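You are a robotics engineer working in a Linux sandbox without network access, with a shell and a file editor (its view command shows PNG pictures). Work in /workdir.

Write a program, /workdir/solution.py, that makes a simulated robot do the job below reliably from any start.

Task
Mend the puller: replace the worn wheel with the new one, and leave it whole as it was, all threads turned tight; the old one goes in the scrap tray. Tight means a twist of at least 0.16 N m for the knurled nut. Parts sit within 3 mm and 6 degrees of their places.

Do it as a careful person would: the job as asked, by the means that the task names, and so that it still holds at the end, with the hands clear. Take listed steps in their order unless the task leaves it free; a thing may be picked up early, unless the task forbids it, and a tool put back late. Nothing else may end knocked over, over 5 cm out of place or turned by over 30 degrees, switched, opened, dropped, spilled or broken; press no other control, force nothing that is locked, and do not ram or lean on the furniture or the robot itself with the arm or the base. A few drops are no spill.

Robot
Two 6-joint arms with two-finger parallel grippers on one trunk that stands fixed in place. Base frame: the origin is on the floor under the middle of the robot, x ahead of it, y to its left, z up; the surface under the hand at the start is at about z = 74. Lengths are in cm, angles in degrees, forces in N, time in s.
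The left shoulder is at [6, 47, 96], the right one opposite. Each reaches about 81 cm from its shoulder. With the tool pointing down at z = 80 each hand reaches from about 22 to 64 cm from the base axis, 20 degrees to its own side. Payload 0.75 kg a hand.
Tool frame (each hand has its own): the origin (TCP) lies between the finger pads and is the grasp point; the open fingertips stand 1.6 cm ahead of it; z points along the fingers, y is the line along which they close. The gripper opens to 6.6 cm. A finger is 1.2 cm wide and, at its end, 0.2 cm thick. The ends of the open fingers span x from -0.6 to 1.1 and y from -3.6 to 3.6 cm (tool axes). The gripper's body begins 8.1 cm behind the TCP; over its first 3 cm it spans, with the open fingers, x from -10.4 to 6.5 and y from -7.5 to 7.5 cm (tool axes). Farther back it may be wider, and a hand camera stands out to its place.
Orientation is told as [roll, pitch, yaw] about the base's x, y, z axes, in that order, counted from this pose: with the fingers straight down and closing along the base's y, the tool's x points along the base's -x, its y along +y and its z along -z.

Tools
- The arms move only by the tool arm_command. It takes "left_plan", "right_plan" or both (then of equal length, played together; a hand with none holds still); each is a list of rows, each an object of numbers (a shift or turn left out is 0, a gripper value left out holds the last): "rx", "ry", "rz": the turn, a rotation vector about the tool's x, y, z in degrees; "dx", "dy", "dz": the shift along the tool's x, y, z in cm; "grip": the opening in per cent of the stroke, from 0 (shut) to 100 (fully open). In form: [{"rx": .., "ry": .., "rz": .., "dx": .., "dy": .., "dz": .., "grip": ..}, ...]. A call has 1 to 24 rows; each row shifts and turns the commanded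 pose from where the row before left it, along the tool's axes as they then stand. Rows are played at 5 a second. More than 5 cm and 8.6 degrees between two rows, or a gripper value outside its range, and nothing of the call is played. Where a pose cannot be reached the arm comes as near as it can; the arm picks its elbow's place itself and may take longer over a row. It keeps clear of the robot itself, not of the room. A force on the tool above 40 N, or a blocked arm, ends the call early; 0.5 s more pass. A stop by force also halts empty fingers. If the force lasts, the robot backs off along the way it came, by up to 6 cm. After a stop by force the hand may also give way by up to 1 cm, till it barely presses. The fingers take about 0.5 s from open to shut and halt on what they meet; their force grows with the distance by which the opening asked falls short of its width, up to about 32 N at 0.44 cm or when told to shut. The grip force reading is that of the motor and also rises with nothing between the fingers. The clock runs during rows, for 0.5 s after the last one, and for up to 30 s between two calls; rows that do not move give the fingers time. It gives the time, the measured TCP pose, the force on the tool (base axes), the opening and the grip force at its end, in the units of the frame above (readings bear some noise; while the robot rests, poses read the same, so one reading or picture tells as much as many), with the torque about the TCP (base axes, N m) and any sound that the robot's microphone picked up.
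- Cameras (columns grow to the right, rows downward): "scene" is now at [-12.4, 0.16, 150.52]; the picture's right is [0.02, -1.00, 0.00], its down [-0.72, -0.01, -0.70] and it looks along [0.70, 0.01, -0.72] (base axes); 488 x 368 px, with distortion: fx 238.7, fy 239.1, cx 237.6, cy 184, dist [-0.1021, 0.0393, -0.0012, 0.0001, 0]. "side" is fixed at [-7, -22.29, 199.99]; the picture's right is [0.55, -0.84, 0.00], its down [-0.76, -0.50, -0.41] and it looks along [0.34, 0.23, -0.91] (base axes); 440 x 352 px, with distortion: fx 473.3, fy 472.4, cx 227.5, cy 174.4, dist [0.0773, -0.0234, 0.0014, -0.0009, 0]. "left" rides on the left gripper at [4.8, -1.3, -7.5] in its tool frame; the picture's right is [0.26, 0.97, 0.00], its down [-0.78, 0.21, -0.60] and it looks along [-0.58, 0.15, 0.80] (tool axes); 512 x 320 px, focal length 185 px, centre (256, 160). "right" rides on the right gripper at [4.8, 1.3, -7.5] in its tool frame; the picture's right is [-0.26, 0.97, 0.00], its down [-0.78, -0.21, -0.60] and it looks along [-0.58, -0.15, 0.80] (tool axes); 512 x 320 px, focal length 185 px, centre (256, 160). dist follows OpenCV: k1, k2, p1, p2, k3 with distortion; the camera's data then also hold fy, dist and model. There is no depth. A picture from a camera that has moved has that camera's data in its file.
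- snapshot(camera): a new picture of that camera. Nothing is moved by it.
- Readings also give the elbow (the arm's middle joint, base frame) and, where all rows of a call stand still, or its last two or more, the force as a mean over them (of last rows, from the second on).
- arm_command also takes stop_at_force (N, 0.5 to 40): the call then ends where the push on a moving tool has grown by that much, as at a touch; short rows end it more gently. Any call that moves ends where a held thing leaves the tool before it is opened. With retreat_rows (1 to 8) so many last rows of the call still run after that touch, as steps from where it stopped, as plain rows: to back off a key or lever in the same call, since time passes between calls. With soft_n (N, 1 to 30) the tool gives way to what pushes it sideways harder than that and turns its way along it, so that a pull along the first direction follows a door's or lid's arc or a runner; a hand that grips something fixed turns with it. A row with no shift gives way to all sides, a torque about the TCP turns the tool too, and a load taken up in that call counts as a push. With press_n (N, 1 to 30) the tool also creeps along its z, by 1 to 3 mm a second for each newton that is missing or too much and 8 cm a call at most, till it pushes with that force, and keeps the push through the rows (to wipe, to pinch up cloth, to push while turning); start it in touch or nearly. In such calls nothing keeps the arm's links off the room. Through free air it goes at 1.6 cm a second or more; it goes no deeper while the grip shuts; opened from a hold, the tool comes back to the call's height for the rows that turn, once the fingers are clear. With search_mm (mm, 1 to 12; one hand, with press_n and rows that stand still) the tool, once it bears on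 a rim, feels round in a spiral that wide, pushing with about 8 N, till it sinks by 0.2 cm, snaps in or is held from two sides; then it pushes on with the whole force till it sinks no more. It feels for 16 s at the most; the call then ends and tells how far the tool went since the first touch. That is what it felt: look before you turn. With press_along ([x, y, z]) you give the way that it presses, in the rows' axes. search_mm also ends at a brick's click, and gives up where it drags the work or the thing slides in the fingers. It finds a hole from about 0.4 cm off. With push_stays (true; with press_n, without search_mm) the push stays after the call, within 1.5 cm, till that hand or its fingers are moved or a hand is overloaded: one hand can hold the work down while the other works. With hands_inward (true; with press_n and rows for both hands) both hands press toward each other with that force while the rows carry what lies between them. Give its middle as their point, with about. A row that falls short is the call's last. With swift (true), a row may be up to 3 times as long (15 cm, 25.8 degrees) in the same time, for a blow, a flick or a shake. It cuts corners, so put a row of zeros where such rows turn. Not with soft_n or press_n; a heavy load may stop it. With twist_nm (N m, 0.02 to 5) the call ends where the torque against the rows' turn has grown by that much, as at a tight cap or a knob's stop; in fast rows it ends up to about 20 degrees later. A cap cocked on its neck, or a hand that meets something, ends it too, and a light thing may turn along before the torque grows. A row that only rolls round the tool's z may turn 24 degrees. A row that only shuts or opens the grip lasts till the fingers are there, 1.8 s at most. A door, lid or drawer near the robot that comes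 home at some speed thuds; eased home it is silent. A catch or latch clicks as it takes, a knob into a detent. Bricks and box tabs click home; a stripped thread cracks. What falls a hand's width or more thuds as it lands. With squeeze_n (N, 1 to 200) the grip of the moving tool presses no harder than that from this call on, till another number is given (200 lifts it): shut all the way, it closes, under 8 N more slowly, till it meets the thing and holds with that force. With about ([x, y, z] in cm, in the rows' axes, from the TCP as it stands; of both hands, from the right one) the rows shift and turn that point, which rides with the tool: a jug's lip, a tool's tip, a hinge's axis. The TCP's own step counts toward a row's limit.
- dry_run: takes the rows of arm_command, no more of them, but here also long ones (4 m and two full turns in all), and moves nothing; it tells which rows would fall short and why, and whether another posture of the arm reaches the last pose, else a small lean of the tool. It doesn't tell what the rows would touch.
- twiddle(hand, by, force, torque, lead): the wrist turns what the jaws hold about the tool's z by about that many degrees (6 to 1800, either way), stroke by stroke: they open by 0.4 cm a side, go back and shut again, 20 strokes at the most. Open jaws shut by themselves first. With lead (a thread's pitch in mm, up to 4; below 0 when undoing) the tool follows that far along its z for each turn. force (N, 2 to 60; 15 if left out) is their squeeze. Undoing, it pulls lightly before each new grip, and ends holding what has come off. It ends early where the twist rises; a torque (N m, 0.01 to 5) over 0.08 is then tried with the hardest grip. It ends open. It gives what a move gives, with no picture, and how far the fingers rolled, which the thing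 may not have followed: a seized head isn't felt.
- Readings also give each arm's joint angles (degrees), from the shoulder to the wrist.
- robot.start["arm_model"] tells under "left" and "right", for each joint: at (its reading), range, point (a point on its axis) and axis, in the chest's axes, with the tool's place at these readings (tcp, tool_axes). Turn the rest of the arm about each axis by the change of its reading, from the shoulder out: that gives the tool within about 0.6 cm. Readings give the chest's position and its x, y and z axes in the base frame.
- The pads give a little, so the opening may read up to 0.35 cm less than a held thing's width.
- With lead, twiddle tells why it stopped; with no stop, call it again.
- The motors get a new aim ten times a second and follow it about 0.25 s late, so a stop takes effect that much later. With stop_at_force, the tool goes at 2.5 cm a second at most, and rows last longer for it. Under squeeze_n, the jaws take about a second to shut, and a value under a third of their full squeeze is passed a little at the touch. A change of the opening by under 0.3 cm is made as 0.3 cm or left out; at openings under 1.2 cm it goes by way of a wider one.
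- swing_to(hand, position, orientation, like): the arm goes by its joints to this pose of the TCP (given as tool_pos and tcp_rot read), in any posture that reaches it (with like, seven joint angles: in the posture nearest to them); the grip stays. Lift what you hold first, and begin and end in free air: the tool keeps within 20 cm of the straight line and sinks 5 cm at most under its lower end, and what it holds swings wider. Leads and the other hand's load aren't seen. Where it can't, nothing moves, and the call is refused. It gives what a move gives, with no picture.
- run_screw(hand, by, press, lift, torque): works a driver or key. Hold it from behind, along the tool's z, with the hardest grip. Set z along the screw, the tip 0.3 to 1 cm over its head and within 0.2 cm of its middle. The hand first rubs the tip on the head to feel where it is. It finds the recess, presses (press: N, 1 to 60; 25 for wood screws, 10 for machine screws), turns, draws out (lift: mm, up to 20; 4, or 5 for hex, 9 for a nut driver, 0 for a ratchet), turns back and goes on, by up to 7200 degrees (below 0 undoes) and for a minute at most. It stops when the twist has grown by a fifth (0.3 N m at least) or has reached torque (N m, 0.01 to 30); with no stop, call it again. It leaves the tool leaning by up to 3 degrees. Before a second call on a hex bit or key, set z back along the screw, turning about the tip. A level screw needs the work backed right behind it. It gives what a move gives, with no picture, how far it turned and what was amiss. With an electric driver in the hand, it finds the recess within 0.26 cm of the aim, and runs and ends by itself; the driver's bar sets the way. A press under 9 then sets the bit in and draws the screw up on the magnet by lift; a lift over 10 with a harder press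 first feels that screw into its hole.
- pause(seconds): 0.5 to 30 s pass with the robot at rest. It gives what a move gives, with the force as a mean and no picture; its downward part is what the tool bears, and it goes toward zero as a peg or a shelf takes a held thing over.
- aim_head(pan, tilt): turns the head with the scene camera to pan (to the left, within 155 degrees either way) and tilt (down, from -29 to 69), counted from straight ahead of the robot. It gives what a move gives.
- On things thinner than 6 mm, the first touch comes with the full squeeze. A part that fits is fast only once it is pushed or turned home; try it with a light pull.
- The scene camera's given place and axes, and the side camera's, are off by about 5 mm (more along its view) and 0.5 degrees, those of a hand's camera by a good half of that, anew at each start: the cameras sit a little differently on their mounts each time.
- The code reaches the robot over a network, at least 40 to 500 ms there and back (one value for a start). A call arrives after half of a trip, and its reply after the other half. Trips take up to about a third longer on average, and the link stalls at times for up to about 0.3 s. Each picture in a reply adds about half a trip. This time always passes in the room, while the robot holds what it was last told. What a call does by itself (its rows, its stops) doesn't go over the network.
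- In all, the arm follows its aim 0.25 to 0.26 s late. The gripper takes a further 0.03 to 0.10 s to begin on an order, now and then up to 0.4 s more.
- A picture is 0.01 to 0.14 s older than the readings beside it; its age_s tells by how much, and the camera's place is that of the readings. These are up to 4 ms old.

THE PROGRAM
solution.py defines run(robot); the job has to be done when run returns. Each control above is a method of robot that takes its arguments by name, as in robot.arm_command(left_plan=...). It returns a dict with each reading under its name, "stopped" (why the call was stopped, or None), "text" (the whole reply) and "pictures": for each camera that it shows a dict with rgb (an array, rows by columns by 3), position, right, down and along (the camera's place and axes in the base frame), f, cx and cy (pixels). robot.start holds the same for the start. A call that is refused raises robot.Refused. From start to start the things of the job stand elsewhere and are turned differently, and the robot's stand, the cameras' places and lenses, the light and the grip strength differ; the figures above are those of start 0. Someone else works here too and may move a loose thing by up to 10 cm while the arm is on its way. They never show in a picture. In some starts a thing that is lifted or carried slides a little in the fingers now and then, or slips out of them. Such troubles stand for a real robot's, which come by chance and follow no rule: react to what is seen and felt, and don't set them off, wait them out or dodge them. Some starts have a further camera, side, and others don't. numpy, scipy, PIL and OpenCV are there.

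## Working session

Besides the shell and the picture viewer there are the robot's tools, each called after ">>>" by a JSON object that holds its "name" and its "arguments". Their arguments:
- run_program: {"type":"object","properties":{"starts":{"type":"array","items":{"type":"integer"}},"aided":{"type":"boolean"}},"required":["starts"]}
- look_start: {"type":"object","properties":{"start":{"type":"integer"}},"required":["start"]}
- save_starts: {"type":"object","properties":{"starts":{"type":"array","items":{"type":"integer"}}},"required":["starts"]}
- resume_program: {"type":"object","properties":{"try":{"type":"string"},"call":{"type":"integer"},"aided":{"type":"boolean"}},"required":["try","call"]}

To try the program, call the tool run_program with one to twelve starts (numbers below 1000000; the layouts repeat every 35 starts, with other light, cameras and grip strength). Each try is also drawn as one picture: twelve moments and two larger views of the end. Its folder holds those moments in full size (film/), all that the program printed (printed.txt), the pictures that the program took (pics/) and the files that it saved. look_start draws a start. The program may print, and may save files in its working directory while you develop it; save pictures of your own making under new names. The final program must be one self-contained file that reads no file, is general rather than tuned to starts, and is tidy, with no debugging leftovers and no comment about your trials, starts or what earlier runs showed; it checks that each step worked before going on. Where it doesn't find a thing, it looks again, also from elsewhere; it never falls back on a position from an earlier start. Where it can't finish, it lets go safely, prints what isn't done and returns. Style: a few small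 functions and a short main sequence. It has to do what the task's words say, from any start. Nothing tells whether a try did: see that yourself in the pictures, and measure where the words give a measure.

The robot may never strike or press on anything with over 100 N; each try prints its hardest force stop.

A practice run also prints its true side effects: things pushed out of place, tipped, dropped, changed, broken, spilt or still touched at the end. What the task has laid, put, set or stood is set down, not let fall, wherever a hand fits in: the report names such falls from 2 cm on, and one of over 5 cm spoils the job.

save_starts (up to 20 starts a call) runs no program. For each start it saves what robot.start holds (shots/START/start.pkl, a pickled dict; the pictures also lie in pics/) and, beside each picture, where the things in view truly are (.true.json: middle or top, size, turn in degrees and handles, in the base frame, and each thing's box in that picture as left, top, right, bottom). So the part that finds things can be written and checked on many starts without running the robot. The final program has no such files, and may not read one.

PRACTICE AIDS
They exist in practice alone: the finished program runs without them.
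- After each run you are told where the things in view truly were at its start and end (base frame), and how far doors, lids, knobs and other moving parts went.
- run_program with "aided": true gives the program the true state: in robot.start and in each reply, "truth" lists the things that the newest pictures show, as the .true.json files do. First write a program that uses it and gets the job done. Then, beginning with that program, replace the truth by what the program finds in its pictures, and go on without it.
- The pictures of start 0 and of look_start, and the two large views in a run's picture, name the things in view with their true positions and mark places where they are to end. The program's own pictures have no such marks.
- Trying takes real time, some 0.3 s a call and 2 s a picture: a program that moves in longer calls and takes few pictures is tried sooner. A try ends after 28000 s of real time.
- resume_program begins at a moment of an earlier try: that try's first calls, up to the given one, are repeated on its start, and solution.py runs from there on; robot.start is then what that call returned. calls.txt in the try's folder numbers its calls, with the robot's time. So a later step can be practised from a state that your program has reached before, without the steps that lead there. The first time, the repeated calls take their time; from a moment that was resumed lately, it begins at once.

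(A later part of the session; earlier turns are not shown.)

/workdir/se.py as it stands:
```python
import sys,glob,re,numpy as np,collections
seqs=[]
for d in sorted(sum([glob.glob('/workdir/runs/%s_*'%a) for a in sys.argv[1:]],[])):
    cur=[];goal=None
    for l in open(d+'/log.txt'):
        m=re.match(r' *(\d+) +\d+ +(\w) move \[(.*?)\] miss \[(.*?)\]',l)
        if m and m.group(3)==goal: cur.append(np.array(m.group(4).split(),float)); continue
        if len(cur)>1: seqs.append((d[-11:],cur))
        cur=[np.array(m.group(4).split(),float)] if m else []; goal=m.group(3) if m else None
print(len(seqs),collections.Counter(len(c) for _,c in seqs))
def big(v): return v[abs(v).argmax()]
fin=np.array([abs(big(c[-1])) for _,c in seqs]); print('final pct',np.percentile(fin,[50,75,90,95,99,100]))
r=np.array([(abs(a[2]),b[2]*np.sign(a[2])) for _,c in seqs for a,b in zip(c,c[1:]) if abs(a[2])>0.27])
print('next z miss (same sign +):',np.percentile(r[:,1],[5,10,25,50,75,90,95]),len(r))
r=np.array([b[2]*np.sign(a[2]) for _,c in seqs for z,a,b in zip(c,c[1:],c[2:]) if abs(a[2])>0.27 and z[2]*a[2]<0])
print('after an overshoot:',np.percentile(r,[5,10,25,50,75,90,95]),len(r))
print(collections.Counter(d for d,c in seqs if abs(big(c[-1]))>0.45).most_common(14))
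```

>>> {"name": "run_program", "arguments": {"starts": [127,128,129,130,131,133,134,135,136,138,139,140], "aided": true}}

```text
start 127: the program ran to its end; ended at 626 s after 336 calls; force stops 0; side effects: none; picture: runs/054_start127/film.png
truly, at the start (base frame, cm): wheel middle [38.5, 14.3, 75.1], turned -72.0 degrees; wheel middle [38.5, 0.5, 83.1], turned -90.0 degrees; toothed pulley middle [38.5, 0.5, 85.2], turned -90.0 degrees; knurled nut middle [38.5, 0.5, 87.3], turned -90.0 degrees; worn wheel middle [38.5, 0.5, 78.5], turned -90.0 degrees; scrap tray top [39.5, -14.7, 74.4], turned -90.0 degrees; binding thread cone middle [28.5, -29.2, 82.4], turned -40.0 degrees; binding thread cone middle [41.0, -29.2, 82.4], turned 10.0 degrees; scrap tray middle [39.5, -14.7, 75.5], turned -90.0 degrees; binding thread cone middle [53.5, -29.2, 82.4], turned -90.0 degrees; square post middle [50.0, -39.7, 86.6], turned -90.0 degrees; puller leaflet middle [60.8, -1.4, 87.3], turned -90.0 degrees; square post middle [56.0, -39.7, 86.6], turned -90.0 degrees; post holder middle [53.0, -39.7, 75.6], turned 0.0 degrees
truly, at the end (base frame, cm): wheel middle [38.5, 0.5, 78.5], turned -157.0 degrees; spacer sleeve middle [38.5, 0.5, 80.8], turned -173.0 degrees; wheel middle [38.5, 0.5, 83.1], turned -80.0 degrees; toothed pulley middle [38.5, 0.5, 85.3], turned -88.0 degrees; knurled nut middle [38.5, 0.5, 87.4], turned 142.0 degrees; worn wheel middle [39.7, -14.5, 75.5], turned -132.0 degrees; scrap tray top [39.5, -14.7, 74.4], turned -90.0 degrees; binding thread cone middle [28.5, -29.2, 82.4], turned -40.0 degrees; binding thread cone middle [41.0, -29.2, 82.4], turned 10.0 degrees; square post middle [50.0, -39.7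, 86.6], turned -90.0 degrees; square post middle [56.0, -39.7, 86.6], turned -90.0 degrees; binding thread cone middle [53.5, -29.2, 82.4], turned -90.0 degrees; scrap tray middle [39.5, -14.7, 75.5], turned -90.0 degrees; thread guide bar middle [27.0, -58.2, 75.8], turned -90.0 degrees; bar rest middle [27.0, -58.2, 74.7], turned -90.0 degrees; post holder middle [53.0, -39.7, 75.6], turned 0.0 degrees
truly, parts that move: door lever turns from 0 (shut) to 40 (open) degrees: -0 at the start, -0 to -0 on the way, -0 at the end
The puller is mended and the worn wheel lies in the scrap tray.

start 128: the program ran to its end; ended at 633 s after 331 calls; force stops 0; side effects: none; picture: runs/054_start128/film.png
truly, at the start (base frame, cm): wheel middle [44.8, 16.4, 75.1], turned 56.0 degrees; wheel middle [38.5, 0.5, 83.1], turned -90.0 degrees; toothed pulley middle [38.5, 0.5, 85.2], turned -90.0 degrees; knurled nut middle [38.5, 0.5, 87.3], turned -90.0 degrees; worn wheel middle [38.5, 0.5, 78.5], turned -90.0 degrees; scrap tray top [39.5, -14.7, 74.4], turned -90.0 degrees; binding thread cone middle [28.5, -29.2, 82.4], turned -40.0 degrees; binding thread cone middle [41.0, -29.2, 82.4], turned 10.0 degrees; scrap tray middle [39.5, -14.7, 75.5], turned -90.0 degrees; puller leaflet middle [65.0, 0.5, 87.3], turned -91.0 degrees; binding thread cone middle [53.5, -29.2, 82.4], turned -90.0 degrees; square post middle [50.0, -39.7, 86.6], turned -90.0 degrees
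truly, at the end (base frame, cm): wheel middle [38.5, 0.5, 78.5], turned 114.0 degrees; spacer sleeve middle [38.5, 0.5, 80.8], turned -67.0 degrees; wheel middle [38.6, 0.5, 83.1], turned -78.0 degrees; toothed pulley middle [38.5, 0.5, 85.2], turned -81.0 degrees; knurled nut middle [38.5, 0.5, 87.3], turned 136.0 degrees; worn wheel middle [40.3, -14.4, 75.5], turned -109.0 degrees; scrap tray top [39.5, -14.7, 74.4], turned -90.0 degrees; binding thread cone middle [28.5, -29.2, 82.4], turned -40.0 degrees; binding thread cone middle [41.0, -29.2, 82.4], turned 10.0 degrees; square post middle [50.0, -39.7, 86.6], turned -90.0 degrees; square post middle [56.0, -39.7, 86.6], turned -90.0 degrees; binding thread cone middle [53.5, -29.2, 82.4], turned -90.0 degrees; scrap tray middle [39.5, -14.7, 75.5], turned -90.0 degrees; thread guide bar middle [27.0, -58.2, 75.8], turned -90.0 degrees; post holder middle [53.0, -39.7, 75.6], turned 0.0 degrees; bar rest middle [27.0, -58.2, 74.7], turned -90.0 degrees
truly, parts that move: door lever turns from 0 (shut) to 40 (open) degrees: -0 at the start, -0 to -0 on the way, -0 at the end
The puller is mended and the worn wheel lies in the scrap tray.

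start 129: the program ran to its end; ended at 622 s after 338 calls; force stops 0; side effects: none; picture: runs/054_start129/film.png
truly, at the start (base frame, cm): wheel middle [37.0, 15.5, 75.1], turned 128.0 degrees; wheel middle [38.5, 0.5, 83.1], turned -90.0 degrees; toothed pulley middle [38.5, 0.5, 85.2], turned -90.0 degrees; knurled nut middle [38.5, 0.5, 87.3], turned -90.0 degrees; worn wheel middle [38.5, 0.5, 78.5], turned -90.0 degrees; scrap tray top [39.5, -14.7, 74.4], turned -90.0 degrees; binding thread cone middle [28.5, -29.2, 82.4], turned -40.0 degrees; binding thread cone middle [41.0, -29.2, 82.4], turned 10.0 degrees; scrap tray middle [39.5, -14.7, 75.5], turned -90.0 degrees; binding thread cone middle [53.5, -29.2, 82.4], turned -90.0 degrees; square post middle [50.0, -39.7, 86.6], turned -90.0 degrees; puller leaflet middle [63.5, 0.9, 87.3], turned -97.0 degrees; square post middle [56.0, -39.7, 86.6], turned -90.0 degrees; post holder middle [53.0, -39.7, 75.6], turned 0.0 degrees
truly, at the end (base frame, cm): wheel middle [38.5, 0.5, 78.5], turned 148.0 degrees; spacer sleeve middle [38.5, 0.5, 80.8], turned -89.0 degrees; wheel middle [38.5, 0.5, 83.1], turned -88.0 degrees; toothed pulley middle [38.5, 0.5, 85.2], turned -75.0 degrees; knurled nut middle [38.5, 0.5, 87.4], turned 51.0 degrees; worn wheel middle [39.8, -14.7, 75.5], turned -129.0 degrees; scrap tray top [39.5, -14.7, 74.4], turned -90.0 degrees; binding thread cone middle [28.5, -29.2, 82.4], turned -40.0 degrees; binding thread cone middle [41.0, -29.2, 82.4], turned 10.0 degrees; square post middle [50.0, -39.7, 86.6], turned -90.0 degrees; square post middle [56.0, -39.7, 86.6], turned -90.0 degrees; binding thread cone middle [53.5, -29.2, 82.4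], turned -90.0 degrees; thread guide bar middle [27.0, -58.2, 75.8], turned -90.0 degrees; scrap tray middle [39.5, -14.7, 75.5], turned -90.0 degrees; bar rest middle [27.0, -58.2, 74.7], turned -90.0 degrees; post holder middle [53.0, -39.7, 75.6], turned 0.0 degrees
truly, parts that move: door lever turns from 0 (shut) to 40 (open) degrees: -0 at the start, -0 to -0 on the way, -0 at the end
The puller is mended and the worn wheel lies in the scrap tray.

start 130: the program ran to its end; ended at 507 s after 316 calls; force stops 0; side effects: none; picture: runs/054_start130/film.png
truly, at the start (base frame, cm): wheel middle [34.4, 26.3, 75.1], turned -133.0 degrees; wheel middle [38.5, 10.5, 83.1], turned -90.0 degrees; toothed pulley middle [38.5, 10.5, 85.2], turned -90.0 degrees; knurled nut middle [38.5, 10.5, 87.3], turned -90.0 degrees; worn wheel middle [38.5, 10.5, 78.5], turned -90.0 degrees; scrap tray top [39.5, -4.7, 74.4], turned -90.0 degrees; binding thread cone middle [28.5, -19.2, 82.4], turned -40.0 degrees; binding thread cone middle [41.0, -19.2, 82.4], turned 10.0 degrees; scrap tray middle [39.5, -4.7, 75.5], turned -90.0 degrees; binding thread cone middle [53.5, -19.2, 82.4], turned -90.0 degrees; square post middle [50.0, -29.7, 86.6], turned -90.0 degrees; square post middle [56.0, -29.7, 86.6], turned -90.0 degrees; puller leaflet middle [65.8, 10.2, 87.3], turned -86.0 degrees; post holder middle [53.0, -29.7, 75.6], turned 0.0 degrees; door lever middle [71.4, 51.1, 102.1], turned to -0.0 degrees (shut 0.0, open 40.0)
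truly, at the end (base frame, cm): wheel middle [38.5, 10.5, 78.5], turned -40.0 degrees; spacer sleeve middle [38.5, 10.5, 80.8], turned -80.0 degrees; wheel middle [38.5, 10.5, 83.1], turned -99.0 degrees; toothed pulley middle [38.5, 10.5, 85.2], turned -75.0 degrees; knurled nut middle [38.5, 10.5, 87.4], turned 146.0 degrees; worn wheel middle [39.6, -3.5, 75.5], turned -20.0 degrees; scrap tray top [39.4, -4.3, 74.4], turned -89.0 degrees; binding thread cone middle [28.5, -19.2, 82.4], turned -40.0 degrees; square post middle [50.0, -29.7, 86.6], turned -90.0 degrees; binding thread cone middle [41.0, -19.2, 82.4], turned 10.0 degrees; square post middle [56.0, -29.7, 86.6], turned -90.0 degrees; thread guide bar middle [27.0, -48.2, 75.8], turned -90.0 degrees; bar rest middle [27.0, -48.2, 74.7], turned -90.0 degrees; thread stand foot middle [40.0, -48.2, 79.7], turned -90.0 degrees; binding thread cone middle [53.5, -19.2, 82.4], turned -90.0 degrees; cone holder middle [52.0, -39.2, 75.7], turned -90.0 degrees
truly, parts that move: door lever turns from 0 (shut) to 40 (open) degrees: -0 at the start, -0 to -0 on the way, -0 at the end
The puller is mended and the worn wheel lies in the scrap tray.

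start 131: the program ran to its end; ended at 565 s after 348 calls; force stops 0; side effects: none; picture: runs/054_start131/film.png
truly, at the start (base frame, cm): wheel middle [48.1, 6.8, 75.1], turned -104.0 degrees; wheel middle [38.5, 0.5, 83.1], turned -90.0 degrees; toothed pulley middle [38.5, 0.5, 85.2], turned -90.0 degrees; knurled nut middle [38.5, 0.5, 87.3], turned -90.0 degrees; worn wheel middle [38.5, 0.5, 78.5], turned -90.0 degrees; scrap tray top [39.5, -14.7, 74.4], turned -90.0 degrees; binding thread cone middle [28.5, -29.2, 82.4], turned -40.0 degrees; binding thread cone middle [41.0, -29.2, 82.4], turned 10.0 degrees; scrap tray middle [39.5, -14.7, 75.5], turned -90.0 degrees; binding thread cone middle [53.5, -29.2, 82.4], turned -90.0 degrees; square post middle [50.0, -39.7, 86.6], turned -90.0 degrees; square post middle [56.0, -39.7, 86.6], turned -90.0 degrees; puller leaflet middle [63.6, 0.8, 87.3], turned -91.0 degrees; post holder middle [53.0, -39.7, 75.6], turned 0.0 degrees
truly, at the end (base frame, cm): wheel middle [38.5, 0.5, 78.5], turned -131.0 degrees; spacer sleeve middle [38.5, 0.5, 80.8], turned -86.0 degrees; wheel middle [38.5, 0.5, 83.1], turned -65.0 degrees; toothed pulley middle [38.5, 0.5, 85.2], turned -74.0 degrees; knurled nut middle [38.5, 0.5, 87.4], turned 140.0 degrees; worn wheel middle [40.0, -14.8, 75.5], turned -166.0 degrees; scrap tray top [39.5, -14.7, 74.4], turned -90.0 degrees; binding thread cone middle [28.5, -29.2, 82.4], turned -40.0 degrees; binding thread cone middle [41.0, -29.2, 82.4], turned 10.0 degrees; square post middle [50.0, -39.7, 86.6], turned -90.0 degrees; square post middle [56.0, -39.7, 86.6], turned -90.0 degrees; binding thread cone middle [53.5, -29.2, 82.4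], turned -90.0 degrees; scrap tray middle [39.5, -14.7, 75.5], turned -90.0 degrees; thread guide bar middle [27.0, -58.2, 75.8], turned -90.0 degrees; post holder middle [53.0, -39.7, 75.6], turned 0.0 degrees; bar rest middle [27.0, -58.2, 74.7], turned -90.0 degrees
truly, parts that move: door lever turns from 0 (shut) to 40 (open) degrees: -0 at the start, -0 to -0 on the way, -0 at the end
Setback: the wheel slipped out of the fingers.
Setback: the worn wheel slipped out of the fingers.
The puller is mended and the worn wheel lies in the scrap tray.

start 133: the program ran to its end; ended at 525 s after 319 calls; force stops 0; side effects: none; picture: runs/054_start133/film.png
truly, at the start (base frame, cm): wheel middle [34.4, 16.7, 75.1], turned -165.0 degrees; spacer sleeve middle [38.5, 5.5, 80.8], turned -90.0 degrees; wheel middle [38.5, 5.5, 83.1], turned -90.0 degrees; toothed pulley middle [38.5, 5.5, 85.2], turned -90.0 degrees; knurled nut middle [38.5, 5.5, 87.3], turned -90.0 degrees; worn wheel middle [38.5, 5.5, 78.5], turned -90.0 degrees; scrap tray top [39.5, -9.7, 74.4], turned -90.0 degrees; binding thread cone middle [28.5, -24.2, 82.4], turned -40.0 degrees; binding thread cone middle [41.0, -24.2, 82.4], turned 10.0 degrees; scrap tray middle [39.5, -9.7, 75.5], turned -90.0 degrees; puller leaflet middle [58.4, 5.3, 87.3], turned -90.0 degrees; binding thread cone middle [53.5, -24.2, 82.4], turned -90.0 degrees; square post middle [50.0, -34.7, 86.6], turned -90.0 degrees
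truly, at the end (base frame, cm): wheel middle [38.5, 5.5, 78.5], turned 83.0 degrees; spacer sleeve middle [38.5, 5.5, 80.8], turned -104.0 degrees; wheel middle [38.5, 5.6, 83.1], turned -100.0 degrees; toothed pulley middle [38.5, 5.5, 85.2], turned -88.0 degrees; knurled nut middle [38.5, 5.5, 87.3], turned 148.0 degrees; worn wheel middle [39.3, -9.0, 75.5], turned -17.0 degrees; scrap tray top [39.4, -9.3, 74.4], turned -89.0 degrees; binding thread cone middle [28.5, -24.2, 82.4], turned -40.0 degrees; binding thread cone middle [41.0, -24.2, 82.4], turned 10.0 degrees; square post middle [50.0, -34.7, 86.6], turned -90.0 degrees; square post middle [56.0, -34.7, 86.6], turned -90.0 degrees; binding thread cone middle [53.5, -24.2, 82.4], turned -90.0 degrees; thread guide bar middle [27.0, -53.2, 75.8], turned -90.0 degrees; bar rest middle [27.0, -53.2, 74.7], turned -90.0 degrees; thread stand foot middle [40.0, -53.2, 79.7], turned -90.0 degrees; post holder middle [53.0, -34.7, 75.6], turned 0.0 degrees
The puller is mended and the worn wheel lies in the scrap tray.

start 134: the program ran to its end; ended at 571 s after 329 calls; force stops 0; side effects: none; picture: runs/054_start134/film.png
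truly, at the start (base frame, cm): wheel middle [31.8, 12.9, 75.1], turned -32.0 degrees; spacer sleeve middle [38.5, 0.5, 80.8], turned -90.0 degrees; wheel middle [38.5, 0.5, 83.1], turned -90.0 degrees; toothed pulley middle [38.5, 0.5, 85.2], turned -90.0 degrees; knurled nut middle [38.5, 0.5, 87.3], turned -90.0 degrees; worn wheel middle [38.5, 0.5, 78.5], turned -90.0 degrees; scrap tray top [39.5, -14.7, 74.4], turned -90.0 degrees; binding thread cone middle [28.5, -29.2, 82.4], turned -40.0 degrees; binding thread cone middle [41.0, -29.2, 82.4], turned 10.0 degrees; scrap tray middle [39.5, -14.7, 75.5], turned -90.0 degrees; puller leaflet middle [61.1, -0.9, 87.3], turned -83.0 degrees; binding thread cone middle [53.5, -29.2, 82.4], turned -90.0 degrees; square post middle [50.0, -39.7, 86.6], turned -90.0 degrees
truly, at the end (base frame, cm): wheel middle [38.5, 0.5, 78.5], turned -43.0 degrees; spacer sleeve middle [38.5, 0.5, 80.8], turned 11.0 degrees; wheel middle [38.5, 0.5, 83.1], turned -75.0 degrees; toothed pulley middle [38.5, 0.5, 85.2], turned -105.0 degrees; knurled nut middle [38.5, 0.5, 87.4], turned 141.0 degrees; worn wheel middle [40.0, -14.9, 75.5], turned 167.0 degrees; scrap tray top [39.6, -14.7, 74.4], turned -90.0 degrees; binding thread cone middle [28.5, -29.2, 82.4], turned -40.0 degrees; binding thread cone middle [41.0, -29.2, 82.4], turned 10.0 degrees; square post middle [50.0, -39.7, 86.6], turned -90.0 degrees; square post middle [56.0, -39.7, 86.6], turned -90.0 degrees; binding thread cone middle [53.5, -29.2, 82.4], turned -90.0 degrees; thread guide bar middle [27.0, -58.2, 75.8], turned -90.0 degrees; scrap tray middle [39.6, -14.7, 75.5], turned -90.0 degrees; bar rest middle [27.0, -58.2, 74.7], turned -90.0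 degrees; post holder middle [53.0, -39.7, 75.6], turned 0.0 degrees
truly, parts that move: door lever turns from 0 (shut) to 40 (open) degrees: -0 at the start, -0 to -0 on the way, -0 at the end
The puller is mended and the worn wheel lies in the scrap tray.

start 135: the program ran to its end; ended at 558 s after 342 calls; force stops 0; side effects: none; picture: runs/054_start135/film.png
truly, at the start (base frame, cm): wheel middle [33.8, 9.7, 75.1], turned -141.0 degrees; wheel middle [38.5, -4.5, 83.1], turned -90.0 degrees; toothed pulley middle [38.5, -4.5, 85.2], turned -90.0 degrees; knurled nut middle [38.5, -4.5, 87.3], turned -90.0 degrees; worn wheel middle [38.5, -4.5, 78.5], turned -90.0 degrees; scrap tray top [39.5, -19.7, 74.4], turned -90.0 degrees; binding thread cone middle [28.5, -34.2, 82.4], turned -40.0 degrees; scrap tray middle [39.5, -19.7, 75.5], turned -90.0 degrees; binding thread cone middle [41.0, -34.2, 82.4], turned 10.0 degrees; binding thread cone middle [53.5, -34.2, 82.4], turned -90.0 degrees; square post middle [50.0, -44.7, 86.6], turned -90.0 degrees; puller leaflet middle [66.5, -4.4, 87.3], turned -92.0 degrees; square post middle [56.0, -44.7, 86.6], turned -90.0 degrees
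truly, at the end (base frame, cm): wheel middle [38.5, -4.5, 78.5], turned -168.0 degrees; spacer sleeve middle [38.5, -4.5, 80.8], turned -86.0 degrees; wheel middle [38.5, -4.5, 83.1], turned -91.0 degrees; toothed pulley middle [38.5, -4.5, 85.2], turned -47.0 degrees; knurled nut middle [38.5, -4.5, 87.4], turned 111.0 degrees; worn wheel middle [39.9, -19.3, 75.5], turned -118.0 degrees; scrap tray top [39.5, -19.7, 74.4], turned -90.0 degrees; binding thread cone middle [28.5, -34.2, 82.4], turned -40.0 degrees; binding thread cone middle [41.0, -34.2, 82.4], turned 10.0 degrees; square post middle [50.0, -44.7, 86.6], turned -90.0 degrees; binding thread cone middle [53.5, -34.2, 82.4], turned -90.0 degrees; square post middle [56.0, -44.7, 86.6], turned -90.0 degrees; scrap tray middle [39.5, -19.7, 75.5], turned -90.0 degrees; door lever middle [71.4, 36.1, 102.1], turned to -0.0 degrees (shut 0.0, open 40.0); post holder middle [53.0, -44.7, 75.6], turned 0.0 degrees
truly, parts that move: door lever turns from 0 (shut) to 40 (open) degrees: -0 at the start, -0 to -0 on the way, -0 at the end
Setback: the pulley slipped out of the fingers.
The puller is mended and the worn wheel lies in the scrap tray.

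start 136: the program ran to its end; ended at 576 s after 348 calls; force stops 0; side effects: none; picture: runs/054_start136/film.png
truly, at the start (base frame, cm): wheel middle [43.7, 7.5, 75.1], turned 110.0 degrees; wheel middle [38.5, -4.5, 83.1], turned -90.0 degrees; toothed pulley middle [38.5, -4.5, 85.2], turned -90.0 degrees; knurled nut middle [38.5, -4.5, 87.3], turned -90.0 degrees; worn wheel middle [38.5, -4.5, 78.5], turned -90.0 degrees; scrap tray top [39.5, -19.7, 74.4], turned -90.0 degrees; binding thread cone middle [28.5, -34.2, 82.4], turned -40.0 degrees; binding thread cone middle [41.0, -34.2, 82.4], turned 10.0 degrees; scrap tray middle [39.5, -19.7, 75.5], turned -90.0 degrees; puller leaflet middle [60.7, -4.1, 87.3], turned -90.0 degrees; binding thread cone middle [53.5, -34.2, 82.4], turned -90.0 degrees; square post middle [50.0, -44.7, 86.6], turned -90.0 degrees; square post middle [56.0, -44.7, 86.6], turned -90.0 degrees
truly, at the end (base frame, cm): wheel middle [38.5, -4.5, 78.5], turned 40.0 degrees; spacer sleeve middle [38.5, -4.5, 80.8], turned -26.0 degrees; wheel middle [38.5, -4.5, 83.1], turned -30.0 degrees; toothed pulley middle [38.5, -4.5, 85.2], turned -41.0 degrees; knurled nut middle [38.5, -4.5, 87.4], turned 166.0 degrees; worn wheel middle [39.9, -19.6, 75.5], turned -118.0 degrees; scrap tray top [39.6, -19.7, 74.4], turned -90.0 degrees; binding thread cone middle [28.5, -34.2, 82.4], turned -40.0 degrees; binding thread cone middle [41.0, -34.2, 82.4], turned 10.0 degrees; square post middle [50.0, -44.7, 86.6], turned -90.0 degrees; binding thread cone middle [53.5, -34.2, 82.4], turned -90.0 degrees; square post middle [56.0, -44.7, 86.6], turned -90.0 degrees; scrap tray middle [39.6, -19.7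, 75.5], turned -90.0 degrees; door lever middle [71.4, 36.1, 102.1], turned to -0.0 degrees (shut 0.0, open 40.0); post holder middle [53.0, -44.7, 75.6], turned 0.0 degrees
truly, parts that move: door lever turns from 0 (shut) to 40 (open) degrees: -0 at the start, -0 to -0 on the way, -0 at the end
Setback: the pulley slipped out of the fingers.
Setback: the sleeve slipped out of the fingers.
The puller is mended and the worn wheel lies in the scrap tray.

start 138: the program ran to its end; ended at 627 s after 384 calls; force stops 0; side effects: none; picture: runs/054_start138/film.png
truly, at the start (base frame, cm): wheel middle [32.0, 11.7, 75.1], turned 151.0 degrees; wheel middle [43.5, 5.5, 83.1], turned -90.0 degrees; toothed pulley middle [43.5, 5.5, 85.2], turned -90.0 degrees; knurled nut middle [43.5, 5.5, 87.3], turned -90.0 degrees; worn wheel middle [43.5, 5.5, 78.5], turned -90.0 degrees; scrap tray top [44.5, -9.7, 74.4], turned -90.0 degrees; binding thread cone middle [33.5, -24.2, 82.4], turned -40.0 degrees; binding thread cone middle [46.0, -24.2, 82.4], turned 10.0 degrees; scrap tray middle [44.5, -9.7, 75.5], turned -90.0 degrees; binding thread cone middle [58.5, -24.2, 82.4], turned -90.0 degrees; square post middle [55.0, -34.7, 86.6], turned -90.0 degrees
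truly, at the end (base frame, cm): wheel middle [43.5, 5.5, 78.5], turned 148.0 degrees; spacer sleeve middle [43.5, 5.5, 80.8], turned -95.0 degrees; wheel middle [43.5, 5.5, 83.1], turned -105.0 degrees; toothed pulley middle [43.5, 5.5, 85.2], turned -126.0 degrees; knurled nut middle [43.5, 5.5, 87.4], turned 136.0 degrees; worn wheel middle [44.6, -9.6, 75.5], turned -125.0 degrees; scrap tray top [44.6, -9.6, 74.4], turned -90.0 degrees; binding thread cone middle [33.5, -24.2, 82.4], turned -40.0 degrees; binding thread cone middle [46.0, -24.2, 82.4], turned 10.0 degrees; square post middle [55.0, -34.7, 86.6], turned -90.0 degrees; thread guide bar middle [32.0, -53.2, 75.8], turned -90.0 degrees; bar rest middle [32.0, -53.2, 74.7], turned -90.0 degrees; square post middle [61.0, -34.7, 86.6], turned -90.0 degrees; binding thread cone middle [58.5, -24.2, 82.4], turned -90.0 degrees; thread stand foot middle [45.0, -53.2, 79.7], turned -90.0 degrees
The puller is mended and the worn wheel lies in the scrap tray.

start 139: the program ran to its end; ended at 546 s after 327 calls; force stops 0; side effects: none; picture: runs/054_start139/film.png
truly, at the start (base frame, cm): wheel middle [34.6, 18.1, 75.1], turned -81.0 degrees; spacer sleeve middle [43.5, 5.5, 80.8], turned -90.0 degrees; wheel middle [43.5, 5.5, 83.1], turned -90.0 degrees; toothed pulley middle [43.5, 5.5, 85.2], turned -90.0 degrees; knurled nut middle [43.5, 5.5, 87.3], turned -90.0 degrees; worn wheel middle [43.5, 5.5, 78.5], turned -90.0 degrees; scrap tray top [44.5, -9.7, 74.4], turned -90.0 degrees; binding thread cone middle [33.5, -24.2, 82.4], turned -40.0 degrees; binding thread cone middle [46.0, -24.2, 82.4], turned 10.0 degrees; scrap tray middle [44.5, -9.7, 75.5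], turned -90.0 degrees; binding thread cone middle [58.5, -24.2, 82.4], turned -90.0 degrees; square post middle [55.0, -34.7, 86.6], turned -90.0 degrees; square post middle [61.0, -34.7, 86.6], turned -90.0 degrees; puller leaflet middle [64.8, 5.6, 87.3], turned -84.0 degrees; post holder middle [58.0, -34.7, 75.6], turned 0.0 degrees
truly, at the end (base frame, cm): wheel middle [43.5, 5.4, 78.5], turned 172.0 degrees; spacer sleeve middle [43.5, 5.4, 80.8], turned -81.0 degrees; wheel middle [43.5, 5.5, 83.1], turned -89.0 degrees; toothed pulley middle [43.5, 5.5, 85.2], turned -90.0 degrees; knurled nut middle [43.5, 5.5, 87.4], turned 146.0 degrees; worn wheel middle [44.7, -9.6, 75.5], turned -125.0 degrees; scrap tray top [44.6, -9.7, 74.4], turned -90.0 degrees; binding thread cone middle [33.5, -24.2, 82.4], turned -40.0 degrees; binding thread cone middle [46.0, -24.2, 82.4], turned 10.0 degrees; square post middle [55.0, -34.7, 86.6], turned -90.0 degrees; thread guide bar middle [32.0, -53.2, 75.8], turned -90.0 degrees; square post middle [61.0, -34.7, 86.6], turned -90.0 degrees; bar rest middle [32.0, -53.2, 74.7], turned -90.0 degrees; binding thread cone middle [58.5, -24.2, 82.4], turned -90.0 degrees; thread stand foot middle [45.0, -53.2, 79.7], turned -90.0 degrees
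The puller is mended and the worn wheel lies in the scrap tray.

start 140: the program ran to its end; ended at 582 s after 346 calls; force stops 0; side effects: none; picture: runs/054_start140/film.png
truly, at the start (base frame, cm): wheel middle [35.4, 16.2, 75.1], turned 81.0 degrees; spacer sleeve middle [38.5, 0.5, 80.8], turned -90.0 degrees; wheel middle [38.5, 0.5, 83.1], turned -90.0 degrees; toothed pulley middle [38.5, 0.5, 85.2], turned -90.0 degrees; knurled nut middle [38.5, 0.5, 87.3], turned -90.0 degrees; worn wheel middle [38.5, 0.5, 78.5], turned -90.0 degrees; scrap tray top [39.5, -14.7, 74.4], turned -90.0 degrees; binding thread cone middle [28.5, -29.2, 82.4], turned -40.0 degrees; scrap tray middle [39.5, -14.7, 75.5], turned -90.0 degrees; binding thread cone middle [41.0, -29.2, 82.4], turned 10.0 degrees; binding thread cone middle [53.5, -29.2, 82.4], turned -90.0 degrees; square post middle [50.0, -39.7, 86.6], turned -90.0 degrees
truly, at the end (base frame, cm): wheel middle [38.5, 0.5, 78.5], turned 104.0 degrees; spacer sleeve middle [38.5, 0.5, 80.8], turned -93.0 degrees; wheel middle [38.5, 0.5, 83.1], turned -114.0 degrees; toothed pulley middle [38.5, 0.5, 85.2], turned -43.0 degrees; knurled nut middle [38.5, 0.5, 87.4], turned 109.0 degrees; worn wheel middle [39.9, -14.8, 75.5], turned -120.0 degrees; scrap tray top [39.5, -14.7, 74.4], turned -90.0 degrees; binding thread cone middle [28.5, -29.2, 82.4], turned -40.0 degrees; binding thread cone middle [41.0, -29.2, 82.4], turned 10.0 degrees; square post middle [50.0, -39.7, 86.6], turned -90.0 degrees; square post middle [56.0, -39.7, 86.6], turned -90.0 degrees; binding thread cone middle [53.5, -29.2, 82.4], turned -90.0 degrees; scrap tray middle [39.5, -14.7,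 75.5], turned -90.0 degrees; thread guide bar middle [27.0, -58.2, 75.8], turned -90.0 degrees; bar rest middle [27.0, -58.2, 74.7], turned -90.0 degrees; post holder middle [53.0, -39.7, 75.6], turned 0.0 degrees
truly, parts that move: door lever turns from 0 (shut) to 40 (open) degrees: -0 at the start, -0 to -0 on the way, -0 at the end
Setback: the pulley slipped out of the fingers.
The puller is mended and the worn wheel lies in the scrap tray.
```

```bash
cd /workdir && python3 tn.py 054 | cut -c1-110; python3 se.py 054 | tail -14 | cut -c1-150; grep -E "==" runs/054_start138/log.txt | awk '{print $1,$4}' | tr '\n' ';'; echo; grep -E "==" runs/054_start139/log.txt | awk '{print $1,$4}' | tr '\n' ';'; cp dev/main.py solution.py; python3 -m pyflakes solution.py; grep -cE "truth|pickle|open\(" solution.py
```

```text
054_start127 left0 total 2003 z 12.4 false 1 0:0.27/0.2 3:0.35/0.2
054_start128 left0 total 1990 z 12.3 false 1 -1:0.46/0.2
054_start129 left0 total 1982 z 12.4 false 1 -5:0.34/0.3
054_start130 left0 total 2034 z 12.4 false 1 4:0.30/0.3
054_start131 left0 total 2004 z 12.4 false 1 0:0.36/0.3
054_start133 left0 total 2029 z 12.3 false 1 2:0.37/0.1
054_start134 left0 total 2005 z 12.4 false 1 -1:0.32/0.2
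054_start135 right0 total 2050 z 12.4 false 1 -1:0.34/0.1
054_start136 right0 total 1974 z 12.4 false 1 0:0.32/0.1
054_start138 left0 total 2030 z 12.4 false 5 1:0.25/0.1 3:0.35/0.1
054_start139 left0 total 2035 z 12.4 false 1 3:0.32/0.3
054_start140 left0 total 2113 z 12.4 false 1 5:0.30/0.2 3:0.31/0.1
60 Counter({2: 44, 3: 13, 4: 2, 5: 1})
final pct [0.12   0.18   0.24   0.26   0.2682 0.28  ]
next z miss (same sign +): [-0.348 -0.26  -0.085  0.07   0.21   0.3    0.311] 79
after an overshoot: [-0.28  -0.22  -0.12  -0.01   0.26   0.314  0.317] 7
[]
9 unscrew;70 lay_down;77 take_off;89 lay_down;96 take_off;107 lay_down;114 take_off;124 lay_down;140 take_off;152 lay_down;159 pick_up;167 put_on;190 pick_up;198 put_on;214 pick_up;222 put_on;237 pick_up;245 put_on;259 pick_up;267 start_nut;277 tighten;
9 unscrew;67 lay_down;74 take_off;85 lay_down;92 take_off;102 lay_down;109 take_off;119 lay_down;134 take_off;145 lay_down;153 pick_up;161 put_on;178 pick_up;186 put_on;202 pick_up;210 put_on;226 pick_up;234 put_on;247 pick_up;255 start_nut;265 tighten;0
python3.13: No module named pyflakes
```

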